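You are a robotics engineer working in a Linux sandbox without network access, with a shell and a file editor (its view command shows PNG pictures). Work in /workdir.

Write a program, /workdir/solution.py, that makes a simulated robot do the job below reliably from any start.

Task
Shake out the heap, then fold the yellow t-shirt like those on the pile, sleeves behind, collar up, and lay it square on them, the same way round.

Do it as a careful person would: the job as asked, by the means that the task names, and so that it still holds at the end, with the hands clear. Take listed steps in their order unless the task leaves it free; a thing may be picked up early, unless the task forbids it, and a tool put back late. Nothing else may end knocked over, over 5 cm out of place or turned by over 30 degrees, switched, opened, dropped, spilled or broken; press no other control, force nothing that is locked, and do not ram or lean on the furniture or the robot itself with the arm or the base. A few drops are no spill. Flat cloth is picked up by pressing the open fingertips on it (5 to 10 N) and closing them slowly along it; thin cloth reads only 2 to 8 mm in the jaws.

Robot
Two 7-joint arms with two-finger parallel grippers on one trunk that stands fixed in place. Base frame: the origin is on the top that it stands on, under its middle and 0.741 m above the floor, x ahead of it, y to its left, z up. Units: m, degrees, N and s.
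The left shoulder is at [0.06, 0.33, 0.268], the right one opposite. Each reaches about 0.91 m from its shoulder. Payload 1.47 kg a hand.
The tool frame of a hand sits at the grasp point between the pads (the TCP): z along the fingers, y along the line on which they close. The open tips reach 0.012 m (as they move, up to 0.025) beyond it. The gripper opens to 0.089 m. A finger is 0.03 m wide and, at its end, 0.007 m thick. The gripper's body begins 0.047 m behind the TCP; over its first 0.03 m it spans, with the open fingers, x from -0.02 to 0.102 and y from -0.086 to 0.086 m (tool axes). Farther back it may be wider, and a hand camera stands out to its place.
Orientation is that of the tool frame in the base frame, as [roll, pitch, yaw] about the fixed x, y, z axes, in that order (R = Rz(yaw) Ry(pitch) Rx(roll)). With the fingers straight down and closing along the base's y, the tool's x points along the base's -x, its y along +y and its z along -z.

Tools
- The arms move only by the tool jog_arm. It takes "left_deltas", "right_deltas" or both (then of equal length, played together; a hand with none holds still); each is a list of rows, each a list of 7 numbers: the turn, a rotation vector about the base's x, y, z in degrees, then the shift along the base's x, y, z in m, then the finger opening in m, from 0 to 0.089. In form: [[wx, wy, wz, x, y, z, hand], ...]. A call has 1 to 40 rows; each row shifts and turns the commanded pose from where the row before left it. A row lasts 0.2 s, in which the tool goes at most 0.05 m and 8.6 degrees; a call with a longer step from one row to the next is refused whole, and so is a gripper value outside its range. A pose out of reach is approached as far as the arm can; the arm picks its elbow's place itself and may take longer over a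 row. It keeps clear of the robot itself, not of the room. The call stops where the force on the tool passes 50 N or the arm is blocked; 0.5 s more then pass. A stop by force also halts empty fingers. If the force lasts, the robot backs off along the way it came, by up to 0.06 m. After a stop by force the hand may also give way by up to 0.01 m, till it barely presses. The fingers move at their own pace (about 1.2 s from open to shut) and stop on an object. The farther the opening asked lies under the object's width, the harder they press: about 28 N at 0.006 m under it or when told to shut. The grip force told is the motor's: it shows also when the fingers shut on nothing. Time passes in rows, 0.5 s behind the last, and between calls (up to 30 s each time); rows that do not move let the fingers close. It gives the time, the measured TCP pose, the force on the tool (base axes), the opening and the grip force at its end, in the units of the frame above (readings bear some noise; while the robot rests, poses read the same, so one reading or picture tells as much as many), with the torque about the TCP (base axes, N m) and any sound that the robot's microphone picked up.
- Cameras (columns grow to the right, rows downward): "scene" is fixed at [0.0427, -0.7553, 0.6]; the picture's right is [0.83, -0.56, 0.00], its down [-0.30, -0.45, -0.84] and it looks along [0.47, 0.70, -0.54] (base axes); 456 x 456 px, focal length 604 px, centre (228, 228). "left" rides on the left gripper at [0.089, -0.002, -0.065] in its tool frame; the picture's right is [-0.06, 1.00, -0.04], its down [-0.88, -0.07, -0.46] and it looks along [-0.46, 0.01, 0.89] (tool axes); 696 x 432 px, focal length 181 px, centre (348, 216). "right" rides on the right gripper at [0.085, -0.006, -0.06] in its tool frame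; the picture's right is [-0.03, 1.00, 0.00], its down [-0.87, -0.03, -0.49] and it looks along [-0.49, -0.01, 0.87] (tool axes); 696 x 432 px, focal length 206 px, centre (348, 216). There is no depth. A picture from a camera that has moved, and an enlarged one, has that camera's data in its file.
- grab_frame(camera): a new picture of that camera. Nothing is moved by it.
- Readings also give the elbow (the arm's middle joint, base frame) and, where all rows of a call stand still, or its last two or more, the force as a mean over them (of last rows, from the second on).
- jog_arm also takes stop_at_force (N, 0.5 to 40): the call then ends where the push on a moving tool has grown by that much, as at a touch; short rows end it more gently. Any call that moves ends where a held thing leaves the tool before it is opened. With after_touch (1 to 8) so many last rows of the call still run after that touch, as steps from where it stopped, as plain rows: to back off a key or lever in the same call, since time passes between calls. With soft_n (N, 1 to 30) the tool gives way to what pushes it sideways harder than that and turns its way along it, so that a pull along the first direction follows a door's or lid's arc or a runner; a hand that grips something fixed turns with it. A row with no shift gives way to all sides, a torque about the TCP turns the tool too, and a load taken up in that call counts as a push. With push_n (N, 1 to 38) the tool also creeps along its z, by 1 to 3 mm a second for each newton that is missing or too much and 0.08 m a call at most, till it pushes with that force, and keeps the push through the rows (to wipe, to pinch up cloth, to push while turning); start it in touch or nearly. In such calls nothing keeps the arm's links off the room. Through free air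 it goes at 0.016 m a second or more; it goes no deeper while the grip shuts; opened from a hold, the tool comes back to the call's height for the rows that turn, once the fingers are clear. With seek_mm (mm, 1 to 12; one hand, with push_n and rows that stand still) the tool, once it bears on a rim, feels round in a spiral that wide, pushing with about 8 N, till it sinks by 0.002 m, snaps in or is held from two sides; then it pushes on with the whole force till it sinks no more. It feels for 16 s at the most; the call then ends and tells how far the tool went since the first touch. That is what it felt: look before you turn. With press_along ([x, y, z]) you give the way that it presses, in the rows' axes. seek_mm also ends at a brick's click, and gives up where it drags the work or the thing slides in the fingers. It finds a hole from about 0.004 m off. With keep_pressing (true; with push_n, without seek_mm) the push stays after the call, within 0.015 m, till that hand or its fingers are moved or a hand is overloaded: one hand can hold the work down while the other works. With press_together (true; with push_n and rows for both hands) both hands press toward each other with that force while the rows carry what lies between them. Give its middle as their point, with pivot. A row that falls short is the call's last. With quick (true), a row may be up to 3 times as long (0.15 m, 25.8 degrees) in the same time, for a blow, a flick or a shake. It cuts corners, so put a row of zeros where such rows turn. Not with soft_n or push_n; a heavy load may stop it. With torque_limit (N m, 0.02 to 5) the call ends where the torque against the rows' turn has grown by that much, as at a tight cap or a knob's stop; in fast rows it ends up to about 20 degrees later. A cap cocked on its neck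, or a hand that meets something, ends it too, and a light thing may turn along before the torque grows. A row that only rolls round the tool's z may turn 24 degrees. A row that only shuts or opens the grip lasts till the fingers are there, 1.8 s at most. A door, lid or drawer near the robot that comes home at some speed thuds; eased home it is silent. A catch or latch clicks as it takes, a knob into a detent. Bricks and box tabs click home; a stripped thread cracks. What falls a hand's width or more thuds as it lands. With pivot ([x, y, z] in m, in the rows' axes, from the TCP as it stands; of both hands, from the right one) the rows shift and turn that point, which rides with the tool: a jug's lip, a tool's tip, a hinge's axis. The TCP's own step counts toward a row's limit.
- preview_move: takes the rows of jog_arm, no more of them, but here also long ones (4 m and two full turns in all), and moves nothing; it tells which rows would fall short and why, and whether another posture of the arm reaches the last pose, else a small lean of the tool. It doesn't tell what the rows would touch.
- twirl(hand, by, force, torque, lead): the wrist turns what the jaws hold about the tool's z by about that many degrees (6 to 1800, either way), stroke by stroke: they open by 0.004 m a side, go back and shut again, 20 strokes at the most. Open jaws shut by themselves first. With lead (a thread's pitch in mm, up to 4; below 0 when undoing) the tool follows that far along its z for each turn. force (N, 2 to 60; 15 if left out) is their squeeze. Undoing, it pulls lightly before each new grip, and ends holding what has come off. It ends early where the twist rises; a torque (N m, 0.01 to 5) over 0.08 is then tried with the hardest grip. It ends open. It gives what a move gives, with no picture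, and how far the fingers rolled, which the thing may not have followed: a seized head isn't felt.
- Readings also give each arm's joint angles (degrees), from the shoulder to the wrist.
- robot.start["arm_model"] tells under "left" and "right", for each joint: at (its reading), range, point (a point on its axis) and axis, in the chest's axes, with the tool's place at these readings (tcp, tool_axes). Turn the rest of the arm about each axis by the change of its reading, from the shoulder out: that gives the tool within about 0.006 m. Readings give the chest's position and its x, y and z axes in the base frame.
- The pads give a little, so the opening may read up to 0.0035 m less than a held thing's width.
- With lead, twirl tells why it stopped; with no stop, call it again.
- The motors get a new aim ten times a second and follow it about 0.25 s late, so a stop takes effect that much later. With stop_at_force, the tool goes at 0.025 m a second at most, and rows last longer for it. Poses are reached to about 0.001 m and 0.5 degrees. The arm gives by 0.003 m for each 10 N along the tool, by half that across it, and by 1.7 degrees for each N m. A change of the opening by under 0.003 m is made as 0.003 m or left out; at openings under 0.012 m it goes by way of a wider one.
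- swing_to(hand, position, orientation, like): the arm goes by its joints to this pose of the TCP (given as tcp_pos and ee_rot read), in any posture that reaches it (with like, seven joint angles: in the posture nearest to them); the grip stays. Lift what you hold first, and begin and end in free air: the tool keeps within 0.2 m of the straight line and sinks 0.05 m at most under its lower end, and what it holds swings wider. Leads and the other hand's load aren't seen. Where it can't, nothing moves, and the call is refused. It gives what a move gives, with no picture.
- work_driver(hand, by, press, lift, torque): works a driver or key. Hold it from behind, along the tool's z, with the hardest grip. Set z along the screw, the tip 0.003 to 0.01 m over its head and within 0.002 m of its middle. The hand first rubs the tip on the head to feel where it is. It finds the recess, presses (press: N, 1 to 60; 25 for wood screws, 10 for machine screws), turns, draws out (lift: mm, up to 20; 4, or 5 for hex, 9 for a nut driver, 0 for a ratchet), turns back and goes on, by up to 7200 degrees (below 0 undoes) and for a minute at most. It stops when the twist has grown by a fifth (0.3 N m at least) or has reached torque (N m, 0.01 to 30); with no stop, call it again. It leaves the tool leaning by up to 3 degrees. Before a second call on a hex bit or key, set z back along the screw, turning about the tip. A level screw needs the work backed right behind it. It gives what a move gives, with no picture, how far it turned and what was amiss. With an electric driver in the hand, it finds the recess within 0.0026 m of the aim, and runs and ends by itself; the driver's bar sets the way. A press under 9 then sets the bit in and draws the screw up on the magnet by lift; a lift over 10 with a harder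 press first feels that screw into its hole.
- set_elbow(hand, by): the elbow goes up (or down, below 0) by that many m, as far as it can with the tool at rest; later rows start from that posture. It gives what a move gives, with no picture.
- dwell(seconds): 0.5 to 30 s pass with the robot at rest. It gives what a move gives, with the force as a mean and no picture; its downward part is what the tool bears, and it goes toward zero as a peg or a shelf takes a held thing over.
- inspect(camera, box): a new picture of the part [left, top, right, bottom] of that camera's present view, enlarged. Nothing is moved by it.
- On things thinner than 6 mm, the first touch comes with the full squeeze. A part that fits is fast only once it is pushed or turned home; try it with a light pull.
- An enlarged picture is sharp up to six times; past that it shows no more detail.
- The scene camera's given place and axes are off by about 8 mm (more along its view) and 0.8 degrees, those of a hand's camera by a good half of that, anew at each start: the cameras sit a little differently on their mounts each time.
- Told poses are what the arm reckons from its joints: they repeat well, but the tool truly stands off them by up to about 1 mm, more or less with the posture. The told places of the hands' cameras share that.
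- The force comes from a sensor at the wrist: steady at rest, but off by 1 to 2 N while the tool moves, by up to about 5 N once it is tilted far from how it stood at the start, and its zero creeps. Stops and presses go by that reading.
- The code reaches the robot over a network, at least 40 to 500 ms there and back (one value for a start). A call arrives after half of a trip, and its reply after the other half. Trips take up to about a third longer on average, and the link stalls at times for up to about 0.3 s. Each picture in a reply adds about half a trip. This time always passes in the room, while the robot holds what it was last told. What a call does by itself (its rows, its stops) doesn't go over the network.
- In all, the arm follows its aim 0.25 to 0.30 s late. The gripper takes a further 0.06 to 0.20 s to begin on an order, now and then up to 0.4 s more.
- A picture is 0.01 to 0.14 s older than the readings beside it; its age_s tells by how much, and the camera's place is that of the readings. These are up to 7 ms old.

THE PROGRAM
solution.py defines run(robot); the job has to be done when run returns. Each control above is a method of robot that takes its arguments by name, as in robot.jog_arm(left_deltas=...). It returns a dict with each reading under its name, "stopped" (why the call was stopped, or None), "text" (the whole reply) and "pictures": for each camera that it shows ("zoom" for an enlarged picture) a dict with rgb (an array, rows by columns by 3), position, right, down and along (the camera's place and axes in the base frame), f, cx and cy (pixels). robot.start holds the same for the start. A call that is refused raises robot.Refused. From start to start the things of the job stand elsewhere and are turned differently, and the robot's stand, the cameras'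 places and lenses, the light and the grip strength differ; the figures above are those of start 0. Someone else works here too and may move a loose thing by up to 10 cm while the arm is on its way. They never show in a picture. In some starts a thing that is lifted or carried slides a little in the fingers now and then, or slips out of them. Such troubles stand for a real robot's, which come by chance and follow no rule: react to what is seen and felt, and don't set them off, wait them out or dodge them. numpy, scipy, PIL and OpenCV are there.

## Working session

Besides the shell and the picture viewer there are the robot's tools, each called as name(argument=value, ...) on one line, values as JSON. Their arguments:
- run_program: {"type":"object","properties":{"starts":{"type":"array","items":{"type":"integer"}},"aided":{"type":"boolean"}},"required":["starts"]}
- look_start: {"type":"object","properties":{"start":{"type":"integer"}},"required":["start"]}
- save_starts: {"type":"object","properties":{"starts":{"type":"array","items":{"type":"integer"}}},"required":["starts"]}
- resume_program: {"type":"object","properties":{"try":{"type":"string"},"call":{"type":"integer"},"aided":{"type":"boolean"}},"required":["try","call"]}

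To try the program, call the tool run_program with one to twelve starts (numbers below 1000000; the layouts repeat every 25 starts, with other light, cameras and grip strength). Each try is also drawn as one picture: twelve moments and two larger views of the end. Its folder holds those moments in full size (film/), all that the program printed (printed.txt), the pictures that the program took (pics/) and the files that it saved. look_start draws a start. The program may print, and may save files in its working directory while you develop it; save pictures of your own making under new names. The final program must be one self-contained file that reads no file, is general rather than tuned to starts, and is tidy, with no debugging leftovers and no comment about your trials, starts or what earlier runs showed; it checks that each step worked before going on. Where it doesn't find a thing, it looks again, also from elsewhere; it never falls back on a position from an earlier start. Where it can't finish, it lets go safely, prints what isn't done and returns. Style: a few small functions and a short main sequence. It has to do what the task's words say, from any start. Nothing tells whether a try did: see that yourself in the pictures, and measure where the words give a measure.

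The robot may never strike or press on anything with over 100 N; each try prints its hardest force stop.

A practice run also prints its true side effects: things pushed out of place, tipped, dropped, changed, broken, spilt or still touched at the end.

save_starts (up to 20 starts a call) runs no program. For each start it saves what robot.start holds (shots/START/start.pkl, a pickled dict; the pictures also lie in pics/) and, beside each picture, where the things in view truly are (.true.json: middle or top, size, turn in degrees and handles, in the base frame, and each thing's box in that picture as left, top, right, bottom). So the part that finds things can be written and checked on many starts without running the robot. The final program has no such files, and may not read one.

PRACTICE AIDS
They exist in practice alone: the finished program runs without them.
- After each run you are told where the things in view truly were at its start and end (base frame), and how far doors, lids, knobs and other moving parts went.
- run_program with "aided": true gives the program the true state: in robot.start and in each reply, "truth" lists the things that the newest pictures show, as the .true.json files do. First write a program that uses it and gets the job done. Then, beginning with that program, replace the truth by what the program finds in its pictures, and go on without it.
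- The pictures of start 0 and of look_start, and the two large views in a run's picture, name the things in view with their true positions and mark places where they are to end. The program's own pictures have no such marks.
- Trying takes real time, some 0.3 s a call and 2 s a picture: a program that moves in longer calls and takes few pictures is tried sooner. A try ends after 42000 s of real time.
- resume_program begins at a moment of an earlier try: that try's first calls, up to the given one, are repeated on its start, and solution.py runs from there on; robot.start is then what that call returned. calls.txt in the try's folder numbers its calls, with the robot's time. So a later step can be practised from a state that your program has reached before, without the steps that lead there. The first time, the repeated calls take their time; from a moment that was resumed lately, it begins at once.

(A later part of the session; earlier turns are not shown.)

```bash
cd /workdir && sed -n 1,560p solution.py
```

```text
"""Shake out a heaped t-shirt, fold it like those on the pile and lay it on them."""
import itertools

import cv2
import numpy as np
from scipy import ndimage, optimize, spatial
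from scipy.spatial.transform import Rotation

HANDS = ("left", "right")
BASE = {"left": np.array([0.06, 0.33]), "right": np.array([0.06, -0.33])}
SHOULDER_Z, UPPER_ARM, FOREARM = 0.268, 0.298, 0.351
TOOL, WRIST_OFFSET, TIP = 0.271, 0.076, 0.024   # wrist to fingertips, wrist to tool axis, TCP to fingertips
WRIST_REACH = 0.63
OPEN = 0.089
ATTEMPTS, SHAKES = 5, 12

# The shirts. Their points are given along them from the hem, across them from the middle, and upward.
WIDTH, LENGTH = 0.32, 0.435
BODY = [0.05, 0.12, 0.2]   # where the width is measured
PRINT_SIZE, PRINT_ON_PILE = 0.092, np.array([-0.043, 0.002])
PILE_HALF, PILE_HEIGHT = np.array([0.113, 0.093]), 0.034


class Failed(Exception):
    """A step that did not work."""


class OutOfReach(Failed):
    """The hands cannot get at the cloth where it lies."""


# ---------------------------------------------------------------- geometry

def wrap(angle):
    return (angle + 180) % 360 - 180


def bearing(v):
    v = np.asarray(v)
    return np.degrees(np.arctan2(v[..., 1], v[..., 0]))


def unit(angle):
    return np.stack([np.cos(np.radians(angle)), np.sin(np.radians(angle))], -1)


def norm(v):
    return np.linalg.norm(v, axis=-1)


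def at_height(xy, z):
    xy = np.asarray(xy, float)[..., :2]
    return np.concatenate([xy, np.broadcast_to(z, xy.shape[:-1])[..., None]], -1)


def placed(points, frame):
    """Points (along, across[, height]) of one or many frames (x, y, angle), in the base frame."""
    points, frame = np.asarray(points, float), np.asarray(frame, float)
    frame = frame.reshape(frame.shape[:-1] + (1,) * (points.ndim - 1) + frame.shape[-1:])
    xy = frame[..., :2] + points[..., :1] * unit(frame[..., 2]) + points[..., 1:2] * unit(frame[..., 2] + 90)
    return at_height(xy, points[..., 2]) if points.shape[-1] == 3 else xy


def local(points, frame):
    return (np.asarray(points)[..., :2] - frame[:2]) @ np.stack([unit(frame[2]), unit(frame[2] + 90)], 1)


# ---------------------------------------------------------------- what the arms can reach

def azimuth(hand, tip):
    return bearing(np.asarray(tip)[..., :2] - BASE[hand])


def lean_for(hand, tip, wish=0):
    """The outward lean of the fingers nearest to the wish: far points need much, near ones less than none."""
    out, up = norm(tip[..., :2] - BASE[hand]), tip[..., 2] - SHOULDER_Z
    far, link = np.hypot(out, up), np.hypot(TOOL, WRIST_OFFSET)
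    slack = np.arccos(np.clip((far ** 2 + link ** 2 - WRIST_REACH ** 2) / (2 * far * link), -1, 1))
    outward = np.degrees(np.arctan2(out, -up) - np.arctan2(WRIST_OFFSET, TOOL) - slack)
    return np.clip(wish, outward, 220 * (out - np.interp(tip[..., 2], [0.02, 0.14], [0.215, 0.13])))


BALL_RADII = np.array([0.025, 0.055, 0.05, 0.055, 0.06, 0.055, 0.06, 0.07, 0.08, 0.07, 0.07])


def arm_balls(hand, tip):
    """Centres of balls that cover the arm from fingers to foot, and by how much it falls short."""
    out = norm(tip[..., :2] - BASE[hand])
    lean = lean_for(hand, tip)
    end, back = np.stack([out, tip[..., 2] - SHOULDER_Z], -1), unit(90 + lean)
    wrist = end + TOOL * back - WRIST_OFFSET * unit(lean)
    far = norm(wrist)
    bend = np.arccos(np.clip((far ** 2 + UPPER_ARM ** 2 - FOREARM ** 2) / (2 * far * UPPER_ARM), -1, 1))
    elbow = UPPER_ARM * unit(bearing(wrist) + np.degrees(bend))
    flat = np.stack([end + d * back for d in (0.03, 0.1, 0.18, 0.26)]
                    + [wrist + f * (elbow - wrist) for f in (0, 0.25, 0.5, 0.75, 1)]
                    + [0 * wrist, 0 * wrist - [0, 0.16]], -2)
    xy = BASE[hand] + flat[..., :1] * unit(azimuth(hand, tip))[..., None, :]
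    return at_height(xy, flat[..., 1] + SHOULDER_Z), far - WRIST_REACH


def room(tips):
    """The least gap between the arms, to the trunk and to their feet, with the fingertips at these points."""
    balls = {hand: arm_balls(hand, tip) for hand, tip in tips.items()}
    gaps = [np.where(short > 0.003, -short, (norm(centres[..., :2]) - BALL_RADII - 0.04).min(-1))
            for centres, short in balls.values()]
    gaps += [norm(tip[..., :2] - BASE[hand]) - 0.09 for hand, tip in tips.items()]
    if len(balls) == 2:
        apart = norm(balls["left"][0][..., :, None, :] - balls["right"][0][..., None, :, :])
        crossed = np.all([azimuth(hand, tips["left"]) < azimuth(hand, tips["right"]) for hand in HANDS], 0)
        gaps.append((apart - BALL_RADII[:, None] - BALL_RADII).min((-1, -2)) - 0.2 * crossed)
    return np.min(gaps, 0)


def strain(paths, pinch=True):
    """How awkward fingertip paths (..., point, xyz) are for the arms; they cannot be done from about 3 on."""
    cost = (np.maximum(0.07 - room(paths).min(-1), 0) / 0.05) ** 4
    for hand, path in paths.items():
        lean = np.abs(lean_for(hand, path))
        cost = cost + pinch * (lean[..., 0] / 20) ** 2 + (lean[..., -1] / 60) ** 2 + (lean.max(-1) / 150) ** 2
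    return cost


def shared_out(paths):
    """Two paths, by the hands that do them best."""
    return min((dict(zip(hands, paths)) for hands in (HANDS, HANDS[::-1])), key=strain)


def tilting(tilt):
    """The rotation that takes downward fingers toward a level vector, by its length in degrees."""
    return Rotation.from_rotvec(at_height(tilt[..., ::-1] * [1, -1], 0), degrees=True)


def tilt_for(hand, poses):
    """The tilts that the poses wish for, changed as far as the arm needs."""
    out = unit(azimuth(hand, poses))
    wish = (poses[:, 4:] * out).sum(1)
    return poses[:, 4:] + out * (lean_for(hand, poses, wish) - wish)[:, None]


# ---------------------------------------------------------------- moving

def part(ways, which):
    return {hand: way[which] for hand, way in ways.items()}


def raised(poses, by):
    return {hand: pose + by * (np.arange(pose.shape[-1]) == 2) for hand, pose in poses.items()}


class Arms:
    """Moves the hands. A pose is the fingertips' x, y, z, the bearing of the camera and the wished tilt (x, y)."""

    def __init__(self, robot):
        self.robot, self.reading = robot, robot.start
        self.opening = dict.fromkeys(HANDS, OPEN)

    def tcp(self, hand):
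        return (np.array(self.reading[hand + "_tcp_pos"]),
                Rotation.from_euler("xyz", self.reading[hand + "_ee_rot"], degrees=True))

    def pose(self, hand):
        position, rotation = self.tcp(hand)
        along = rotation.apply([0, 0, 1])
        tilt = unit(bearing(along)) * bearing([-along[2], norm(along[:2])])
        return np.r_[position + TIP * along, bearing((tilting(tilt).inv() * rotation).apply([1, 0, 0])), tilt]

    def jog(self, rows, **options):
        """Plays rows of turns and shifts; tells whether all of them ran."""
        for first in range(0, len(next(iter(rows.values()))), 40):
            deltas = {hand + "_deltas": [[*map(float, row), self.opening[hand]][:7] for row in part[first:first + 40]]
                      for hand, part in rows.items()}
            self.reading = self.robot.jog_arm(**deltas, **options)
            if self.reading["stopped"] or "out of reach" in self.reading["text"]:
                return False
        return True

    def move(self, ways, step=0.04, ease=True, **options):
        """Takes the hands through their poses together, by at most step metres a row."""
        turn = 20 if options.get("quick") else 7.5
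        ways = {hand: np.vstack([self.pose(hand), way]) for hand, way in ways.items()}
        for way in ways.values():
            way[:, 3] = np.unwrap(way[:, 3], period=360)
        last = len(way) - 1

        def rows_at(times, hand):
            poses = np.stack([np.interp(times, np.arange(last + 1), column) for column in ways[hand].T], -1)
            upright = Rotation.from_euler("xz", np.c_[np.full(len(poses), 180), poses[:, 3]], degrees=True)
            tips, turns = poses[:, :3], tilting(tilt_for(hand, poses)) * upright
            askew = (self.tcp(hand)[1] * turns[0].inv()).as_rotvec()
            turns = Rotation.from_rotvec(np.maximum(1 - times, 0)[:, None] * askew) * turns
            return np.hstack([(turns[1:] * turns[:-1].inv()).as_rotvec(degrees=True),
                              np.diff(tips - TIP * turns.apply([0, 0, 1]), axis=0)])

        fine = np.linspace(0, last, 60 * last + 1)
        effort = np.max([np.maximum(norm(rows[:, :3]) / turn, norm(rows[:, 3:]) / step)
                         for rows in (rows_at(fine, hand) for hand in ways)], 0)
        effort = np.r_[0, np.cumsum(effort + 1e-9)]
        pace = np.ones(int(np.ceil(effort[-1])))
        if ease:
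            pace = np.convolve(pace, [1, 1, 1])
        times = np.interp(np.r_[0, np.cumsum(pace)] / pace.sum() * effort[-1], effort, fine)
        return self.jog({hand: rows_at(times, hand) for hand in ways}, **options)

    def travel(self, goals):
        """Takes empty hands to their poses: up, across by a way that keeps the arms apart, and down."""
        now = {hand: self.pose(hand) for hand in HANDS}
        goals = {**now, **goals}

        def way(hand, tucked):
            ends = np.array([now[hand], goals[hand]])
            ends[:, 2] = np.maximum(ends[:, 2], 0.16)
            poses = np.linspace(*ends, 9)
            if tucked:
                out = np.interp(np.arange(9), [0, 2, 6, 8], np.repeat(azimuth(hand, ends), 2))
                far = np.interp(np.arange(9), [0, 2, 6, 8], np.insert(norm(ends[:, :2] - BASE[hand]), 1, [0.24, 0.24]))
            else:
                out, far = np.linspace(*azimuth(hand, ends), 9), np.linspace(*norm(ends[:, :2] - BASE[hand]), 9)
            poses[:, :2] = BASE[hand] + far[:, None] * unit(out)
            poses[:, 3] = out + np.linspace(*wrap(ends[:, 3] - azimuth(hand, ends)), 9)
            return poses

        options = [{"left": way("left", a), "right": way("right", b)} for a, b in ((0, 0), (1, 0), (0, 1), (1, 1))]
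        best = max(options, key=lambda ways: min(room({h: w[1:-1, :3] for h, w in ways.items()}).min(), 0.06))
        if not self.move(best, step=0.1, ease=False, quick=True):
            self.unwind()
            self.move({hand: way[-1] for hand, way in best.items()})
        self.unwind()

    def unwind(self):
        """Brings elbows that have wandered sideways back over their arms."""
        for hand in HANDS:
            joints, pose = self.reading[hand + "_joint angles"], self.pose(hand)
            if max(abs(joints[2]), abs(joints[4])) > 20:
                out, sign = azimuth(hand, pose), np.sign(BASE[hand][1])
                like = np.r_[-sign * out, 0, 0, 100, 0, 80, sign * wrap(pose[3] - out)].tolist()
                try:
                    self.reading = self.robot.swing_to(hand=hand, position=self.reading[hand + "_tcp_pos"],
                                                       orientation=self.reading[hand + "_ee_rot"], like=like)
                except self.robot.Refused:
                    continue

    def shift(self, hands, by, rows=1, **options):
        return self.jog({hand: [np.r_[0, 0, 0, np.divide(by, rows)]] * rows for hand in hands}, **options)

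    def holds(self, hands):
        return all(self.opening[hand] == 0 and self.reading[hand + "_width"] > 0.0008 for hand in hands)

    def near(self, poses):
        return all(norm(self.pose(hand)[:3] - pose[:3]) < 0.025 for hand, pose in poses.items())

    def press(self, poses, force):
        """Lets the fingertips sink from these poses till they bear on what is under them."""
        for rows in (3, 4, 6, 10, 10):
            self.shift(poses, [0, 0, 0], rows, push_n=force)
            if min(self.reading[hand + "_wrist_force"][2] for hand in poses) > 0.6 * force or not self.near(poses):
                break

    def pinch(self, poses, opening):
        """Presses the open fingertips on the cloth at these poses and closes them slowly."""
        self.opening.update(dict.fromkeys(poses, opening))
        self.travel(poses)
        if self.move(raised(poses, 0.045)):
            self.move(raised(poses, 0.006), ease=False, stop_at_force=12)
            self.press(poses, 7)
        if not self.near(poses):
            raise OutOfReach("the hands do not get down to the cloth")
        self.opening.update(dict.fromkeys(poses, 0.0))
        widths = np.r_[np.arange(opening - 0.005, 0.012, -0.005), 0, 0]
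        self.jog(dict.fromkeys(poses, [[0, 0, 0.3 * (-1) ** k, 0, 0, 0, w] for k, w in enumerate(widths)]), push_n=7)

    def carry(self, ways, step=0.035):
        """Takes the held shirt along the ways, and straight on to their ends from a pose that is out of reach."""
        if not self.move(ways, step) and not self.reading["stopped"] and not self.near(part(ways, -1)):
            self.move(part(ways, np.s_[-2:]), step)
        if not self.holds(ways):
            raise Failed("the shirt slipped from the fingers")
        if not self.near(part(ways, -1)):
            raise Failed("the arms were stopped")

    def release(self, hands):
        self.opening.update(dict.fromkeys(hands, 0.035))
        self.jog({hand: [np.r_[0, 0, 0, self.tcp(hand)[1].apply([0, 0, -back])] for back in [0.002] * 4 + [0.03] * 2]
                  for hand in hands})


# ---------------------------------------------------------------- pictures

def project(picture, points):
    """Columns and rows of base-frame points; far outside the picture for those behind the camera."""
    ray = np.asarray(points, float) - picture["position"]
    depth = np.maximum(ray @ picture["along"], 1e-3)[..., None]
    aside = np.stack([ray @ picture["right"], ray @ picture["down"]], -1)
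    return aside * picture["f"] / depth + [picture["cx"], picture["cy"]]


def remounted(picture, error):
    """The picture with its camera shifted and turned a little, in the camera's own axes."""
    names = ("right", "down", "along")
    axes = np.array([picture[name] for name in names])
    turned = Rotation.from_rotvec(error[3:]).apply(np.eye(3)) @ axes
    return {**picture, **dict(zip(names, turned)), "position": picture["position"] + error[:3] @ axes}


def on_level(picture, pixels, height):
    """The points at a height that these pixels show."""
    aside = (pixels - [picture["cx"], picture["cy"]]) / picture["f"]
    rays = aside @ [picture["right"], picture["down"]] + picture["along"]
    return (picture["position"] + rays * (height - picture["position"][2]) / rays[..., 2:])[..., :2]


def box_round(picture, centre, radius):
    """The part of a picture that shows a round patch of the table."""
    size = np.array(picture["rgb"].shape[1::-1])
    rim = project(picture, at_height(centre[:2] + radius * unit(np.arange(0, 360, 20)), 0.01))
    box = size * min(1, (np.ptp(rim, axis=0) / size).max())
    corner = np.clip((rim.min(0) + rim.max(0) - box) / 2, 0, size - box)
    return [int(v) for v in (*corner, *(corner + box))]


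def grid(frame, half, cell):
    """The base-frame points of a square raster round a frame; rows run across it, columns along it."""
    steps = np.arange(-half, half + cell / 2, cell)
    return placed(np.stack(np.meshgrid(steps, steps), -1), frame)


def from_above(picture, points, height):
    """A hand picture's log colours at the points of a level raster, and where they are seen clear of the fingers."""
    points = at_height(points, height)
    pixels = (project(picture, points) - 0.5).astype(np.float32)
    colours = cv2.remap(picture["rgb"].astype(np.float32), pixels, None, cv2.INTER_LINEAR,
                        borderMode=cv2.BORDER_REPLICATE)
    seen = np.all((pixels >= 0) & (pixels <= np.array(picture["rgb"].shape[1::-1]) - 1), -1)
    return np.log(colours + 12), seen & past_fingers(picture, points)


def past_fingers(picture, points):
    """Whether the lines of sight to these points pass the open fingers."""
    tcp, axes = picture["tcp"][0], picture["tcp"][1].as_matrix()
    eye, ray = (picture["position"] - tcp) @ axes, (points - picture["position"]) @ axes
    crossing = eye + ray * eye[0] / np.maximum(-ray[..., :1], 1e-6)
    fingers = np.interp(np.abs(crossing[..., 1]), [0.029, 0.03, 0.075, 0.15], [-0.025, 0.036, 0.036, -0.025])
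    return crossing[..., 2] > fingers


def blur(image, sigma):
    return cv2.GaussianBlur(np.asarray(image, np.float32), (0, 0), sigma)


def grown(mask, cells):
    """The mask grown by so many cells, or shrunk if below 0."""
    if cells < 0:
        return ~grown(~mask, -cells)
    return cv2.distanceTransform((~mask).astype(np.uint8), cv2.DIST_L2, 5) <= cells


def largest(mask, where=True):
    """The patch of the mask that has the most cells in a region."""
    labels = ndimage.label(mask)[0]
    return mask & (labels == np.bincount(labels[mask & where], minlength=1).argmax())


def agreed(masks, seen):
    """The cells that are in the masks of all views that see them."""
    return np.any(seen, 0) & np.all(np.array(masks) | ~np.array(seen), 0)


def light(colours):
    return colours[..., :2].mean(-1)


def off_robot(points):
    """How far points of the table lie from the feet of the arms and of the trunk."""
    plates = [off_box(points[..., :2] - base, [0.085, 0.068]) for base in BASE.values()]
    return np.min(plates + [norm(points[..., :2]) - 0.06], 0)


def off_box(points, half):
    beyond = np.abs(points) - half
    return norm(np.maximum(beyond, 0)) + np.minimum(beyond.max(-1), 0)


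def table_side(cells, direction):
    """How far the table is known to reach in a direction, and how much of a straight edge it shows there."""
    reach = np.sort(cells @ unit(direction))
    feet = max((base - [0.08, 0]) @ unit(direction) for base in BASE.values())
    lines = np.arange(feet, 1.2, 0.001)
    straight = np.searchsorted(reach, lines[:, None] + [-0.012, 0, 0.012]) @ [-1, 2, -1]
    return lines[straight.argmax()] - 0.003 if straight.max() > 200 else max(reach[-100], feet), straight.max()


def find_table(pictures, height):
    """The frame of the table's top, along its grain, and its half sizes as far as it is seen."""
    points = grid([0.3, 0, 0], 0.9, 0.004)
    near = (norm(points) < 0.42) & (points[..., 0] > 0.16)
    wood, seen, slopes = [], [], 0
    for picture in pictures:
        colours, visible = from_above(picture, points, height)
        colours = blur(np.log(np.exp(colours) + [0, 0, 80]), 1)
        colours -= np.median(colours[visible & near], 0)
        dy, dx = np.gradient(light(colours))
        steep = np.hypot(*np.gradient(colours, axis=(0, 1))).max(-1)
        wood.append((light(colours) > -0.55) & (steep < 0.06))
        seen.append(visible & (points[..., 0] > 0.16))
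        slopes = slopes + visible * (dx + 1j * dy) ** 2 / (dx ** 2 + dy ** 2 + 1e-5)
    top = grown(largest(grown(agreed(wood, seen), -5), near), 7)
    grain = np.degrees(np.angle(slopes[grown(top, -6)].sum())) / 2 + 90
    cells = points[top]

    def box_at(angle):
        reach, straight = zip(*[table_side(cells, angle + turn) for turn in range(0, 360, 90)])
        ahead, behind = np.reshape(reach, (2, 2))
        return sum(straight), np.r_[placed((ahead - behind) / 2, [0, 0, angle]), angle], (ahead + behind) / 2

    return max(map(box_at, grain + np.arange(-20, 20, 0.5)), key=lambda box: box[0])[1:]


def chroma(colours):
    return np.ascontiguousarray(colours[..., ::2] - colours[..., 1:2])


def print_chroma(points):
    """The look of the pinwheel on a shirt's chest, at points along and across from its middle."""
    red, blue, white, yellow = (0.9, -0.1), (-0.2, 0.4), (0, -0.05), (0.1, -0.8)
    sectors = np.float32([white, blue, white, red])[(bearing(points) // 45).astype(int) % 4]
    return np.where(np.abs(points).max(-1, keepdims=True) < PRINT_SIZE / 2, sectors, np.float32(yellow))


def find_print(picture, height, around, radius):
    """The frame of the best pinwheel near a point, up to a half turn, and how well it matches (1 at best)."""
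    points = grid([*around[:2], 0], radius + 0.06, 0.004)
    colours, seen = from_above(picture, points, height)
    best = (-1, None)
    for angle in range(0, 180, 10):
        pattern = blur(print_chroma(grid([0, 0, -angle], 0.06, 0.004)), 0.7)
        match = cv2.matchTemplate(chroma(colours), pattern, cv2.TM_CCOEFF_NORMED) * seen[15:-15, 15:-15]
        if match.max() > best[0]:
            best = match.max(), np.r_[points[15:-15, 15:-15].reshape(-1, 2)[match.argmax()], angle]
    pattern = blur(print_chroma(grid([0, 0, 0], 0.06, 0.0005)), 2.5)[::3, ::3]

    def mismatch(change):
        patch = from_above(picture, grid(best[1] + change * [0.002, 0.002, 3], 0.06, 0.0015), height)[0]
        return -cv2.matchTemplate(chroma(patch), pattern, cv2.TM_CCOEFF_NORMED).item()

    fit = optimize.minimize(mismatch, np.zeros(3), method="Nelder-Mead",
                            options={"initial_simplex": np.eye(4, 3), "xatol": 0.02})
    return best[1] + fit.x * [0.002, 0.002, 3], -fit.fun


def tidied(mask, gap=2, thin=3):
    """The largest patch of the mask, without gaps, holes and thin parts."""
    closed = grown(ndimage.binary_fill_holes(grown(mask, gap)), -gap)
    return grown(largest(grown(closed, -thin)), 1.5 * thin) & closed


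def roughness(colours, seen):
    """How much more the light varies along the raster's rows than it does on bare wood."""
    rough = np.log(blur(np.abs(cv2.Sobel(blur(light(colours), 1.4), -1, 2, 0)), 1.5) + 1e-4)
    return seen * np.minimum(rough - np.percentile(blur(rough, 3)[seen], 25), 1.5) if seen.any() else 0 * rough


def rimmed(colours, seen, patch):
    """A generous patch cut back to the dark specks of the cloth and the dark line round it."""
    dark = blur(light(colours), 2) - blur(light(colours), 0.6)
    dark -= np.clip(ndimage.median_filter(dark, (1, 41)), -0.012, 0.012)
    marks = seen & grown(patch, 2) & (dark > min(np.percentile(dark[patch], 88), 0.025))
    return tidied(marks | grown(patch, -16), gap=7)


def cloth_odds(colours, cloth, wood):
    """Log odds that a cell is cloth rather than wood, by hues learnt from two samples; shading does not count."""
    colours = blur(colours, 0.7)
    if cloth.any():
        cloth = cloth & (norm(chroma(colours) - np.median(chroma(colours)[cloth], 0)) < 0.25)
    if min(cloth.sum(), wood.sum()) < 100:
        return 0
    cloth, wood = colours[cloth], colours[wood]
    spread = (np.cov(cloth.T) + np.cov(wood.T) + 1e-4 * np.eye(3)) / 2
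    shading, contrast = spread.sum(0) / norm(spread.sum(0)), cloth.mean(0) - wood.mean(0)
    way = np.linalg.solve(spread + np.outer(shading, shading), contrast)
    return np.clip((colours - wood.mean(0) - contrast / 2) @ way, -5, 5) * min(contrast @ way / 16, 1)


def find_cloth(pictures, points, height, inside):
    """The points that are cloth in all pictures, of a raster along the grain: wood is smooth that way, cloth is not.

    inside tells how far each point lies inside the part of the table that is searched."""
    views, seen = zip(*[from_above(picture, points, height) for picture in pictures])
    floor = [(inside < 0.025) & (light(view) < np.percentile(light(view), 75) - 0.9) for view in views]
    seen = [s & (inside > 0.003) & ~grown(f, 2) for s, f in zip(seen, floor)]
    clear = [grown(s, -4) for s in seen]
    rough = sum(map(roughness, views, clear)) / np.maximum(np.sum(clear, 0), 1)
    mask = seed = tidied(blur(rough, 3) > 0.6, thin=12)
    if not seed.any():
        return points[seed]

    def sorted_by_hue(hints, smooth, near):
        cloth = grown(mask, -6) | grown(seed, -14)
        wood = (blur(rough, 2.5) < smooth) & grown(mask, near) & ~grown(mask, 3)
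        odds = [cloth_odds(view, s & cloth, s & wood) + hint for view, s, hint in zip(views, clear, hints)]
        return tidied(agreed([tidied(s & (blur(o, 0.8) > 0)) for o, s in zip(odds, seen)], seen))

    texture = np.where(np.any(clear, 0), np.clip(5 * (rough - 0.68), -3, 1), -1)
    for sample in ((0.25, 500), (0.5, 500), (0.9, 30)):
        mask = sorted_by_hue([texture] * len(views), *sample)
    rims = [rimmed(view, s, mask | seed) for view, s in zip(views, seen)]
    return points[sorted_by_hue([4.0 * grown(rim, -1) + 4.0 * grown(rim, -12) - 2 for rim in rims], 0.9, 30)]


# ---------------------------------------------------------------- the shirt's shape

CELL = 0.002


def edge(cells, frame, start, direction, width=0.05):
    """Where the cloth ends, going from a point of a frame in a direction; in that frame's coordinates."""
    lane = local(local(cells, frame), np.r_[start, direction])
    inside = (lane[:, 0] > 0) * np.maximum(1 - np.abs(2 * lane[:, 1] / width), 0)
    return start + unit(direction) * inside.sum() * CELL ** 2 * 2 / width


def far_corners(cells, trail):
    """Two places to take the cloth by, just inside pointed corners that lie far apart.

    If the cloth was laid down trailing toward some bearing, the first is the corner that hung lowest."""
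    rim = cells[spatial.ConvexHull(cells).vertices]
    distances = norm(rim[:, None] - cells)
    blunt = 0.25 * (distances < 0.04).sum(1) * CELL ** 2 / (np.pi * 0.04 ** 2)
    lowest = 0 if trail is None else 5 * rim @ unit(trail)
    merit = norm(rim[:, None] - rim) - blunt + (lowest - blunt)[:, None]
    return np.array([cells[distances[k] < 0.038].mean(0) for k in np.unravel_index(merit.argmax(), merit.shape)])


def find_hem(cells, angles=range(360)):
    """The frame at the middle of the hem, pointing up the shirt; None unless the lower body lies open."""
    def fit(angle):
        along, across = local(cells[::3], np.r_[0, 0, angle]).T
        start = np.quantile(along, min(0.03 * WIDTH / CELL ** 2 / len(cells), 1)) - 0.03
        along, across = along[along < start + 0.2], across[along < start + 0.2]
        middle = np.median(across)
        inside = (np.abs(across - middle) < WIDTH / 2) & (along > start)
        misfit = 1 + (len(inside) - 2 * inside.sum()) * 3 * CELL ** 2 / (0.2 * WIDTH)
        return misfit, np.r_[placed([start, middle], [0, 0, angle]), angle]

    misfit, hem = min(map(fit, angles), key=lambda found: found[0])
    return hem if misfit < (0.25 if len(cells) * CELL ** 2 > 0.78 * WIDTH * LENGTH else 0.15) else None


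def hem_corner(cells, hem, side):
    """The place to pinch at a corner of the hem."""
    across = edge(cells, hem, [0.045, 0], 90 * side)[1]
    return placed([edge(cells, hem, [0.1, across - 0.04 * side], 180)[0] + 0.011, across - 0.011 * side, 0], hem)


def side_edges(cells, frame, stations):
    """How far across the left and the right edge lie, at some distances along a frame."""
    return np.array([[edge(cells, frame, [along, 0], 90 * side)[1] for along in stations] for side in (1, -1)])


def openness(cells, hem):
```

```bash
cd /workdir && sed -n 560,1106p solution.py
```

```text
def openness(cells, hem):
    """What parts of the shirt's length and width lie spread out."""
    length = min(edge(cells, hem, [0.2, across], 0, 0.03)[0] for across in (0.08, -0.08))
    left, right = side_edges(cells, hem, BODY)
    return length / LENGTH, (left - right).min() / WIDTH


def hem_again(cells, trail, length):
    """The hem of a shirt laid by an edge taken for it: that edge, unless the shirt falls well short of the length."""
    hem = find_hem(cells, trail + np.arange(-45, 45))
    if hem is None or openness(cells, hem)[0] < 0.8 * length / LENGTH:
        return find_hem(cells, trail + np.arange(45, 315))
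    return hem


def centred(cells, frame, stations):
    """The frame moved onto the hem, and onto the line that runs between the side edges and through the collar."""
    points = local(cells, frame)
    collar = points[points[:, 0] > points[:, 0].max() - 0.05].mean(0)
    slope, across = np.polyfit([*stations, collar[0]], [*side_edges(cells, frame, stations).mean(0), collar[1]], 1)
    start = edge(cells, frame, [0.1, across], 180, 0.14)
    return np.r_[placed(start, frame), frame[2] + np.degrees(slope)]


# ---------------------------------------------------------------- the bench

def looking(left, right):
    """Both hands' poses, from their fingertips' x, y, z, the bearing of the camera and the lean toward it."""
    return {hand: np.r_[view[:4], view[4] * unit(view[3])] for hand, view in zip(HANDS, (left, right))}


SURVEYS = [looking([0.39, 0.21, 0.55, -30, 24], [0.39, -0.26, 0.55, 11, 17]),
           looking([0.33, 0.4, 0.55, 30, 10], [0.33, -0.4, 0.55, -30, 10]),
           looking([0.5, 0.2, 0.5, -20, 20], [0.5, -0.2, 0.5, 20, 20])]


def mount_errors(views):
    """The errors of both cameras' mounts that make views (camera, picture, frame) of a print agree, and its height."""
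    def misfits(guess):
        rows = []
        for camera, picture, frame in views:
            pixels = project(picture, placed([[0, 0, PILE_HEIGHT], [0.05, 0, PILE_HEIGHT]], frame))
            middle, ahead = on_level(remounted(picture, guess[4:].reshape(2, 6)[camera]), pixels, guess[3])
            rows += [*(middle - guess[:2]) / 0.0007, wrap(2 * (bearing(ahead - middle) - guess[2]))]
        return np.r_[rows, guess[4:] / np.tile([0.004, 0.004, 0.006, 0.008, 0.008, 0.008], 2)]

    fit = optimize.least_squares(misfits, np.r_[views[0][2], PILE_HEIGHT, np.zeros(12)])
    if np.abs(fit.fun).max() > 6:
        raise Failed("the views of the pile do not agree")
    return fit.x[4:].reshape(2, 6), fit.x[3]


class Bench:
    """What the hands' cameras tell of the table, the pile and the shirt. The pile's frame points to its collars."""

    def __init__(self, arms):
        self.arms, self.errors = arms, np.zeros((2, 6))
        mark = self.search_print()
        if mark[0] < 0:
            raise Failed("the pile stands behind the trunk, where the hands cannot carry the shirt together")
        views = []
        for height, heading in ((0.45, 25), (0.2, 25), (0.2, 140), (0.45, 140)):
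            self.stand_round(mark, height, heading)
            for camera, picture in enumerate(self.close_ups(mark, 0.13)):
                frame, match = find_print(picture, PILE_HEIGHT, mark, 0.04)
                if match > 0.8:
                    views.append((camera, picture, frame))
        if len(views) < 5:
            raise Failed("the pile is not seen clearly")
        self.errors, self.pile_z = mount_errors(views)
        self.z = self.pile_z - PILE_HEIGHT
        self.stand(SURVEYS[0])
        self.table, self.half = find_table(self.pictures, self.z)
        mark[2] += 180 * (local(self.cloth(mark, 0.17, self.pile_z, self.on_table), mark)[:, 0].sum() < 0)
        self.pile = np.r_[placed(-PRINT_ON_PILE, mark), mark[2]]
        points = grid([0.4, 0, 0], 0.4, 0.01).reshape(-1, 2)
        self.middle = points[(self.free(points) - 0.3 * norm(points - [0.4, 0])).argmax()]

    def felt(self, height):
        """Corrects the table's height by that of fingertips which bear on cloth."""
        if abs(height - 0.003 - self.pile_z + PILE_HEIGHT) < 0.008:
            self.z = min(height - 0.003, self.z + 0.002)

    def on_table(self, points):
        return np.minimum(-off_box(local(points, self.table), self.half), off_robot(points))

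    def off_pile(self, points):
        return off_box(local(points, self.pile), PILE_HALF)

    def free(self, points):
        """How far points lie inside the free part of the table."""
        return np.minimum(self.on_table(points), self.off_pile(points))

    def hindrance(self, picks):
        """The strain of pinching at these points, and more where a finger may meet the pile."""
        gap = np.min([self.off_pile(pick[..., 0, :]) for pick in picks.values()], 0)
        return strain(picks) + np.clip((0.07 - gap) / 0.036, 0, 2) ** 4

    def stand(self, poses):
        """Takes the open hands to these poses and a picture with each."""
        self.arms.opening.update(dict.fromkeys(HANDS, OPEN))
        self.arms.travel(poses)
        self.pictures = self.trued(self.arms.robot.grab_frame(camera=hand)["pictures"][hand] for hand in HANDS)

    def stand_round(self, point, height, heading):
        tips = [np.r_[max(point[0], 0.33), point[1] + 0.22 * side, height] for side in (1, -1)]
        self.stand({hand: np.r_[tip, -side * heading, 15 * unit(bearing(point[:2] - tip[:2]))]
                    for hand, tip, side in zip(HANDS, tips, (1, -1))})

    def trued(self, pictures):
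        return [{**remounted(picture, error), "tcp": self.arms.tcp(hand)}
                for hand, picture, error in zip(HANDS, pictures, self.errors)]

    def close_ups(self, centre, radius):
        return self.trued(self.arms.robot.inspect(camera=hand, box=box_round(whole, centre, radius))["pictures"]["zoom"]
                          for hand, whole in zip(HANDS, self.pictures))

    def cloth(self, centre, radius, height, region):
        points = grid([*centre[:2], self.table[2]], radius, CELL)
        return find_cloth(self.close_ups(centre, radius), points, height, region(points))

    def print_near(self, frame, height, radius):
        """The x, y, angle and height of a print near this frame and turned like it; None if there is none."""
        pictures = self.close_ups(frame, radius + 0.09)
        frames, matches = map(np.array, zip(*[find_print(picture, height, frame, radius) for picture in pictures]))
        if matches.max() < 0.65:
            return None
        clear = matches > matches.max() - 0.15
        rays = [picture["position"] for picture in pictures] - at_height(frames, height)
        parallax = rays[1, :2] / rays[1, 2] - rays[0, :2] / rays[0, 2]
        higher = clear.all() * (frames[0, :2] - frames[1, :2]) @ parallax / norm(parallax) ** 2
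        frames[:, 2] = frame[2] + wrap(2 * (frames[:, 2] - frame[2])) / 2
        return np.r_[frames[clear].mean(0), height + higher]

    def pile_print(self):
        return np.r_[placed(PRINT_ON_PILE, self.pile), self.pile[2]]

    def search_print(self):
        for survey in SURVEYS:
            self.stand(survey)
            for picture in self.pictures:
                mark = self.print_near(find_print(picture, PILE_HEIGHT, [0.3, 0], 0.6)[0], PILE_HEIGHT, 0.04)
                if mark is not None:
                    return mark[:3]
        raise Failed("the pile is not to be seen")

    def shirt(self):
        """The points of the table that the shirt covers. The pile is found anew too, as it may have been moved."""
        for survey in SURVEYS:
            self.stand(survey)
            mark = self.print_near(self.pile_print(), self.pile_z, 0.12)
            if mark is None or abs(mark[3] - self.pile_z) > 0.02:
                continue
            self.pile = np.r_[placed(-PRINT_ON_PILE, mark), mark[2]]
            centre, radius = self.middle, 0.35 if survey is SURVEYS[0] else 0.55
            for _ in range(3):
                cells = self.cloth(centre, radius, self.z + 0.004, self.free)
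                if len(cells) * CELL ** 2 < 0.015:
                    break
                middle, reach = cv2.minEnclosingCircle(cells.astype(np.float32))
                if 0.02 < radius - reach - norm(middle - centre) and radius < reach + 0.14:
                    return cells
                centre, radius = np.array(middle), reach + 0.06
        raise Failed("the shirt or the pile is not to be seen")


# ---------------------------------------------------------------- ways of two hands

CORNERS = np.array([[0, 0], [0, 0.16], [0.26, 0.16], [0.26, 0.195], [0.33, 0.2], [0.39, 0.16],
                    [0.435, 0.055], [0.425, 0]])
OUTLINE = np.vstack([np.linspace(a, b, 6) * [1, side] for a, b in itertools.pairwise(CORNERS) for side in (1, -1)])
HEM_SPAN = WIDTH - 0.022
CREASE = np.array([[0.022, 0.084, 0.155], [0.403, 0.076, 0.185]])   # its ends, and how high they are raised
MIDDLE_SPAN = 0.13
LIFTING = np.array([[0.21, 0, 0.006], [0.21, 0, 0.15], [0.21, 0, 0.29]])
TUCKING = np.array([[0.06, 0, 0.075], [0.06, 0, 0.013], [0.06, 0, 0.013]])
STACKING = np.array([[-0.135, 0, 0.235], [-0.13, 0, 0.175], [0.052, 0, 0.05], [0.086, 0, 0.025]])


def laying(length):
    """The path on which a hanging sheet of this length is drawn down flat."""
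    return np.array([[length + 0.05, 0, length + 0.03], [length - 0.04, 0, length - 0.035],
                     [0.06, 0, 0.045], [0.02, 0, 0.009]])


def between(middles, line, span):
    """Both hands' fingertips, a span apart round these middles; line is the bearing from right to left."""
    half = at_height(np.asarray(span)[..., None] / 2 * unit(line), 0)
    return {"left": middles + half, "right": middles - half}


def abreast(path, frames, sign, span):
    """Both hands beside a path given in a frame; with sign 1 the left hand is on the frame's left."""
    return between(placed(path, frames), frames[..., 2:] + 90 * sign, span)


def side_fold(frames, side, crease=CREASE):
    """The paths on which the ends of a crease are raised till the side hangs free, and laid down on top of it."""
    swing = np.array([[0, 0, 0], [0, -0.3, 0.47], [0, -0.95, 1], [0, -0.42, 0.5], [0, -0.09, 0.16], [0, 0.01, 0.06]])
    return [placed(([along, across, 0] + up * swing) * [1, side, 1], frames) for along, across, up in crease]


def joined(*paths):
    """Two-hand paths, linked by moves in which the line between the hands turns without the arms crossing."""
    whole = paths[0]
    for path in paths[1:]:
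        ends = [(p["left"][k], p["right"][k]) for p, k in ((whole, -1), (path, 0))]
        link = np.linspace(*[[*(a + b) / 2, 90 + wrap(bearing(a - b) - 90), norm(a - b)] for a, b in ends], 6)[1:-1]
        link = between(link[:, :3], link[:, 3], link[:, 4])
        whole = {hand: np.vstack([whole[hand], link[hand], path[hand]]) for hand in HANDS}
    return whole


def cant(hand, tip, heading):
    """How far from level the jaws close, with the lean that the arm needs there."""
    return lean_for(hand, tip) * unit(heading - azimuth(hand, tip))[..., 1]


def twist(hand, path, heading):
    """How far the wrist must turn on a path; it counts more where that takes the camera to the arm's foot."""
    roll = np.unwrap(wrap(heading - azimuth(hand, path)), period=360)
    return (np.abs(roll) + 40 * (norm(path[:, :2] - BASE[hand]) < 0.22)).max()


def side_by_side(paths):
    """Poses for hands that are close together: turned alike and leaning apart."""
    line = bearing(paths["left"] - paths["right"])
    heading = min(line, line + 180, key=lambda heading: max(twist(hand, paths[hand], heading) for hand in HANDS))
    left = np.c_[paths["left"], heading, -3 * unit(line)]
    return {"left": left, "right": np.c_[paths["right"], heading, tilt_for("left", left) + 20 * unit(line)]}


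def posed(paths):
    """Poses for two paths: jaws closing square to the line between the hands, unless they would not be level."""
    line = paths["left"] - paths["right"]
    if norm(line[0]) < 0.19:
        return side_by_side(paths)
    options = []
    for hand in HANDS:
        path = paths[hand]
        options.append([])
        for turn in range(0, 360, 15):
            heading = bearing(line) + turn
            cost = unit(turn)[1] ** 2 + (cant(hand, path[0], heading[0]) / 6) ** 2
            cost += (twist(hand, path, heading) / 165) ** 12
            options[-1].append((cost, np.c_[path, heading, 0 * path[:, :2]]))

    def cost_of(left, right):
        gap = np.min([norm(left[1][:, :2] + a * unit(left[1][:, 3]) - right[1][:, :2] - b * unit(right[1][:, 3]))
                      for a, b in ((0, 0.09), (0.09, 0), (0.09, 0.09))])
        return left[0] + right[0] + 100 * max(0.115 - gap, 0)

    best = min(itertools.product(*options), key=lambda both: cost_of(*both))
    return {hand: option[1] for hand, option in zip(HANDS, best)}


def best_place(bench, outline, sign, span, afterwards):
    """The frame at which a hanging sheet is best laid down: on free table, and handy now and afterwards."""
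    frames = np.stack(np.mgrid[0.1:0.66:0.015, -0.5:0.5:0.015, -180:180:7.5], -1)
    frames = frames[bench.free(frames[..., :2]) > min(0.12, bench.free(bench.middle) / 2)]
    length = outline[:, 0].max()
    frames[:, :2] -= length / 2 * unit(frames[:, 2])

    def cramped(frames):
        body = bench.free(placed(np.clip(outline, [0, -WIDTH / 2], [length, WIDTH / 2]), frames)).min(-1)
        whole = bench.free(placed(outline, frames)).min(-1)
        return (np.minimum(body - 0.03, 0) / 0.025) ** 2 + (np.minimum(whole - 0.015, 0) / 0.06) ** 2

    cost = np.zeros(len(frames))
    for term in (cramped, lambda frames: strain(abreast(laying(length), frames, sign, span), pinch=False), afterwards):
        cost += np.concatenate([term(frames[first:first + 1000]) for first in range(0, len(frames), 1000)])
        hopeful = cost < cost.min() + 4
        frames, cost = frames[hopeful], cost[hopeful]
    return frames[cost.argmin()]


def to_take(bench, sign, *places):
    """The cost of taking the shirt by both its sides, so far along the frames."""
    return lambda frames: sum(5 * bench.hindrance(abreast([[along, 0, 0]], frames, sign, HEM_SPAN)) for along in places)


def to_fold(frames):
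    """The cost of folding both sides of a shirt that lies at these frames, and of lifting it by its middle."""
    def for_side(paths):
        return strain(paths) + sum((cant(hand, paths[hand][..., 0, :], frames[..., 2]) / 7) ** 2 for hand in HANDS)

    sides = [np.min([for_side(dict(zip(hands, side_fold(frames, side)))) for hands in (HANDS, HANDS[::-1])], 0)
             for side in (1, -1)]
    middle = abreast(LIFTING, frames, -1, MIDDLE_SPAN)
    overturned = wrap(azimuth("right", middle["right"][..., 0, :]) - frames[..., 2] - 150) - 90
    return sum(sides) + 2 * strain(middle) + np.clip(overturned / 12, 0, 2) ** 2


# ---------------------------------------------------------------- shaking out

def grip(arms, ways, opening, inward):
    """Pinches the cloth where the ways begin; a hand that gets none of it tries again, nearer to a point inside it."""
    poses = raised(part(ways, 0), 0.005)
    arms.pinch(poses, opening)
    if not arms.holds(poses):
        for hand, pose in poses.items():
            pose[:2] += (not arms.holds([hand])) * 0.01 * unit(bearing(inward - pose[:2]))
        arms.release(poses)
        arms.pinch(poses, max(opening, 0.04))
    if not arms.holds(poses):
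        raise Failed("the fingers do not get hold of the cloth")


def draw_down(arms, bench, hand):
    """Lets the shirt hang from one hand and draws it down across the middle of the table."""
    side = np.sign(BASE[hand][1])
    path = np.vstack([at_height(arms.pose(hand), 0.4),
                      at_height(bench.middle, bench.z) + [[0, -0.12 * side, 0.5], [0, 0.16 * side, 0.04]]])
    poses = np.c_[path, azimuth(hand, path), 0 * path[:, :2]]
    arms.travel({**SURVEYS[1], hand: poses[0]})
    arms.move({hand: poses[1:]})
    arms.release([hand])


def put_down(arms, bench):
    """Lets go of the shirt without dropping it."""
    for hand, other in (HANDS[::-1], HANDS):
        if arms.holds([hand]) and arms.pose(hand)[2] > 0.1:
            arms.release([other])
            return draw_down(arms, bench, hand)
    return arms.release(HANDS)


def fetch(arms, bench, points):
    """Takes the shirt to the middle of the table, by the handiest of these points."""
    middle = points.mean(0)
    costs = {hand: bench.hindrance({hand: points[:, None]}) + 5 * norm(points - middle) for hand in HANDS}
    hand = min(HANDS, key=lambda hand: costs[hand].min())
    pick = points[costs[hand].argmin()] + [0, 0, bench.z]
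    arms.travel(SURVEYS[1])
    grip(arms, {hand: [np.r_[pick, azimuth(hand, pick), 0, 0]]}, 0.04, middle[:2])
    draw_down(arms, bench, hand)


def stretch(arms):
    """Draws the hands apart till the cloth between them is taut; returns their span."""
    def span_and_pull():
        line = arms.pose("left")[:3] - arms.pose("right")[:3]
        pull = np.subtract(arms.reading["right_wrist_force"], arms.reading["left_wrist_force"]) / 2
        return norm(line), line / norm(line), pull @ line / norm(line)

    arms.shift(HANDS, [0, 0, 0], 3)
    span, line, slack = span_and_pull()
    pull = slack
    while span < 0.43 and pull - slack < 0.7:
        rows = np.outer([0.014, 0, 0, 0], np.r_[0, 0, 0, line])
        arms.jog({"left": rows, "right": -rows})
        if not arms.holds(HANDS):
            raise Failed("the shirt slipped from the fingers")
        span, line, pull = span_and_pull()
    return span


def shake_and_lay(arms, bench, picks, inward, path, frame, sign, slack=False):
    """Lifts the shirt by two points, shakes it and draws it down along a frame; returns the bearing of its trail."""
    if bench.hindrance(picks) > 3:
        raise OutOfReach("the shirt lies too near to the pile or the robot, or too far")
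    span = norm(picks["left"][0] - picks["right"][0])
    paths = joined({hand: tip + [[0, 0, 0], [0, 0, 0.15]] for hand, tip in picks.items()},
                   between(at_height([bench.middle], 0.52), 90, span), abreast(path, frame, sign, span))
    ways = posed(raised(paths, bench.z))
    grip(arms, ways, 0.04 if slack else 0.032, inward)
    bench.felt(min(arms.pose(hand)[2] for hand in HANDS))
    arms.carry(part(ways, np.s_[1:7]), 0.045)
    if slack:
        apart = (paths["left"] - paths["right"]) * (stretch(arms) / span - 1) / 2
        ways["left"][:, :3] += apart
        ways["right"][:, :3] -= apart
    arms.jog(dict.fromkeys(HANDS, [[0, 0, 0, 0, 0, up] for up in (-0.07, 0, 0.07, 0) * 2]), quick=True)
    arms.carry(part(ways, np.s_[7:12]))
    arms.shift(HANDS, [0, 0, 0], 3)
    arms.carry(part(ways, np.s_[12:]))
    arms.release(HANDS)
    return frame[2]


def open_out(arms, bench, cells, trail):
    """Shakes a heap out by two far corners."""
    picks = shared_out(at_height(far_corners(cells, trail), 0)[:, None])
    length = 0.3 if trail is None else 0.36
    outline = np.vstack([np.clip(OUTLINE, [0, -0.17], [length, 0.17]), [[0, 0.22], [0, -0.22]]])
    frame = best_place(bench, outline, -1, 0.42, to_take(bench, 1, 0.275))
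    return shake_and_lay(arms, bench, picks, cells.mean(0), laying(length + 0.02), frame, -1, slack=True)


def lay_by_hem(arms, bench, cells, hem, turn_over=False):
    """Shakes the shirt by its hem and lays it down for folding, or first so that the hands can change corners.

    Returns the bearing and the length of its trail."""
    picks = {sign: {hand: hem_corner(cells, hem, side * sign)[None] for hand, side in zip(HANDS, (1, -1))}
             for sign in (1, -1)}
    taken = 1 if strain(picks[-1]) > max(1.2, strain(picks[1])) else -1
    sign = -taken if turn_over else taken
    length, afterwards = (LENGTH, to_fold) if sign == -1 else (0.28, to_take(bench, -1, 0.01))
    frame = best_place(bench, np.minimum(OUTLINE, length), sign, HEM_SPAN, afterwards)
    return shake_and_lay(arms, bench, picks[taken], cells.mean(0), laying(length), frame, sign), length


def lay_by_shoulders(arms, bench, cells, hem):
    """Shakes the shirt by its shoulders, so that a hem that is tucked under falls open."""
    picks = {hand: placed([[edge(cells, hem, [0.2, across], 0, 0.03)[0] - 0.016, across, 0]], hem)
             for hand, across in zip(HANDS, (-0.13, 0.13))}
    frame = best_place(bench, [LENGTH, 0] - OUTLINE, 1, 0.26, to_take(bench, 1, 0.02, LENGTH - 0.03))
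    return shake_and_lay(arms, bench, picks, cells.mean(0), laying(LENGTH), frame, 1)


def spread_out(arms, bench):
    """Shakes the shirt out till it lies flat and face up where it can be folded; returns its points and its hem."""
    trail, from_hem, near_misses = None, None, 0
    awkward = to_fold(best_place(bench, OUTLINE, -1, HEM_SPAN, to_fold)) + 3
    for _ in range(SHAKES):
        cells = bench.shirt()
        hem = hem_again(cells, trail, from_hem) if from_hem else find_hem(cells)
        length, width = (0, 0) if hem is None else openness(cells, hem)
        from_hem = None
        try:
            if hem is None:
                trail = open_out(arms, bench, cells, trail)
            elif length < 0.8 or to_fold(hem) > awkward:
                trail, from_hem = lay_by_hem(arms, bench, cells, hem)
            elif (mark := bench.print_near(np.r_[cells.mean(0), hem[2]], bench.z + 0.004, 0.11)) is None:
                trail, from_hem = lay_by_hem(arms, bench, cells, hem, turn_over=True)
            elif length < 0.88 or local(mark, hem)[0] < LENGTH / 2 or near_misses % 3 == 2 and width < 0.93:
                near_misses += 1
                trail = lay_by_shoulders(arms, bench, cells, hem)
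            elif min(length + 0.04, width) < 0.955 - 0.015 * min(near_misses, 2):
                near_misses += 1
                trail, from_hem = lay_by_hem(arms, bench, cells, hem)
            else:
                return cells, centred(cells, hem, BODY)
        except OutOfReach:
            fetch(arms, bench, at_height(cells[::50], 0))
    raise Failed("the shirt does not come to lie flat")


# ---------------------------------------------------------------- folding

def fold_side(arms, bench, cells, hem, side):
    """Folds one side with its sleeve behind the body; returns the points that the shirt then covers."""
    for _ in range(2):
        crease = CREASE.copy()
        crease[1, 0] = min(crease[1, 0], edge(cells, hem, [0.2, side * crease[1, 1]], 0, 0.03)[0] - 0.024)
        crease[0, 0] += edge(cells, hem, [0.1, side * crease[0, 1]], 180, 0.03)[0]
        ways = posed(shared_out([path + [0, 0, bench.z] for path in side_fold(hem, side, crease)]))
        grip(arms, ways, 0.045, cells.mean(0))
        arms.carry(part(ways, np.s_[1:]), 0.03)
        arms.release(HANDS)
        cells, stations = bench.shirt(), np.arange(0.05, 0.38, 0.04)
        reach = side * side_edges(cells, hem, stations)[(1 - side) // 2]
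        if np.abs(reach - np.interp(stations, *CREASE.T[:2]) - 0.016).max() < 0.026:
            return cells
    raise Failed("a side does not fold behind")


def fold_sides(arms, bench, cells, hem):
    """Folds the shirt into a strip and returns its frame. The second fold allows for how the first came out."""
    folded = fold_side(arms, bench, cells, hem, -1)
    left, right = side_edges(folded, hem, BODY).mean(1)
    drawn = left - side_edges(cells, hem, BODY)[0].mean()
    wider = np.clip(0.6 * (0.237 - (left - right)), -0.005, 0.005)
    hem = np.r_[placed([0, drawn + wider], hem), hem[2]]
    folded = fold_side(arms, bench, folded, hem, 1)
    return squared(folded, centred(folded, hem, [*BODY, 0.27, 0.36]))


def squared(cells, strip):
    """A strip's frame, moved so that its middle lies a packet's length from the collar and runs as the hem does."""
    collar = np.mean([edge(cells, strip, [0.3, across], 0, 0.04)[0] for across in (0.055, -0.055)])
    left, right = (edge(cells, strip, [0.1, across], 180, 0.03) for across in (0.06, -0.06))
    angle = strip[2] + np.clip(0.7 * (bearing(left - right) - 90), -4, 4)
    return np.r_[placed([collar - 0.22, 0], strip) - LIFTING[0, 0] * unit(angle), angle]


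def lay_on_pile(arms, bench, strip):
    """Lifts the strip by its middle, so that it hangs doubled, and lays it on the pile, collar first."""
    pile = bench.pile + [0, 0, 180]
    for foot in BASE.values():
        if bench.off_pile(foot) < 0.1:
            pile[:2] += 0.006 * unit(bearing(pile[:2] - foot))
    ways = side_by_side(joined(abreast(LIFTING + [0, 0, bench.z], strip, -1, MIDDLE_SPAN),
                               abreast(STACKING + [0, 0, bench.pile_z], pile, 1, MIDDLE_SPAN)))
    for way, side in zip(ways.values(), (1, -1)):
        way[-4:-1, 4:] -= 14 * unit(pile[2] + 90 * side)   # keeps the hanging sides from flaring
        way[-2:, 4:] -= 25 * unit(pile[2])   # lays the fold flat
    grip(arms, ways, 0.07, strip[:2])
    arms.carry(part(ways, np.s_[1:8]), 0.03)
    arms.shift(HANDS, [0, 0, 0], 3)
    arms.carry(part(ways, np.s_[8:]), 0.03)
    arms.release(HANDS)


def tuck_in(arms, bench):
    """Pats the shoulders in, from the sides on which there is room for a hand."""
    ways = side_by_side(abreast(TUCKING + [0, 0, bench.pile_z], bench.pile, -1, [0.28, 0.28, 0.17]))
    ways = {hand: way for hand, way in ways.items() if norm(way[0, :2] - BASE[hand]) > 0.125}
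    if len(ways) == 1:
        ways = {hand: way * [1, 1, 1, 1, 0, 0] for hand, way in ways.items()}
    if strain(part(ways, np.s_[:, :3])) < 3:
        arms.travel({**SURVEYS[1], **part(ways, 0)})
        if arms.move(part(ways, 0)):
            arms.move(part(ways, np.s_[1:]), ease=False, stop_at_force=6)
            arms.move(part(ways, 0))


def check_pile(bench):
    """Makes sure that the shirt lies square on the pile, with nothing sticking out."""
    bench.stand_round(bench.pile, 0.45, 25)
    mark = bench.print_near(bench.pile_print(), bench.pile_z + 0.032, 0.08)
    cells = bench.cloth(bench.pile, 0.22, bench.pile_z + 0.012, bench.on_table)
    if mark is None or mark[3] < bench.pile_z + 0.015:
        raise Failed("the shirt's front is not on top of the pile")
    if norm(local(mark, bench.pile_print())) > 0.025 or abs(mark[2] - bench.pile[2]) > 10:
        raise Failed("the shirt lies askew on the pile")
    if ((bench.off_pile(cells) > 0.025) & (off_robot(cells) > 0.04)).sum() * CELL ** 2 > 0.0001:
        raise Failed("part of the shirt sticks out of the pile")


def clear_pile(arms, bench):
    """Takes the shirt off the pile again, if it lies there."""
    bench.stand_round(bench.pile, 0.45, 25)
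    mark = bench.print_near(bench.pile_print(), bench.pile_z, 0.12)
    if mark is None or mark[3] > bench.pile_z + 0.015:
        fetch(arms, bench, at_height([bench.pile_print() if mark is None else mark], PILE_HEIGHT + 0.02))


def run(robot):
    arms, bench, trouble = Arms(robot), None, None
    for _ in range(ATTEMPTS):
        try:
            bench = bench or Bench(arms)
            if trouble:
                clear_pile(arms, bench)
            cells, hem = spread_out(arms, bench)
            strip = fold_sides(arms, bench, cells, hem)
            lay_on_pile(arms, bench, strip)
            tuck_in(arms, bench)
            check_pile(bench)
            return
        except (Failed, robot.Refused) as failure:
            trouble = failure
            put_down(arms, bench)
    print("The shirt is not folded and on the pile:", trouble)
```

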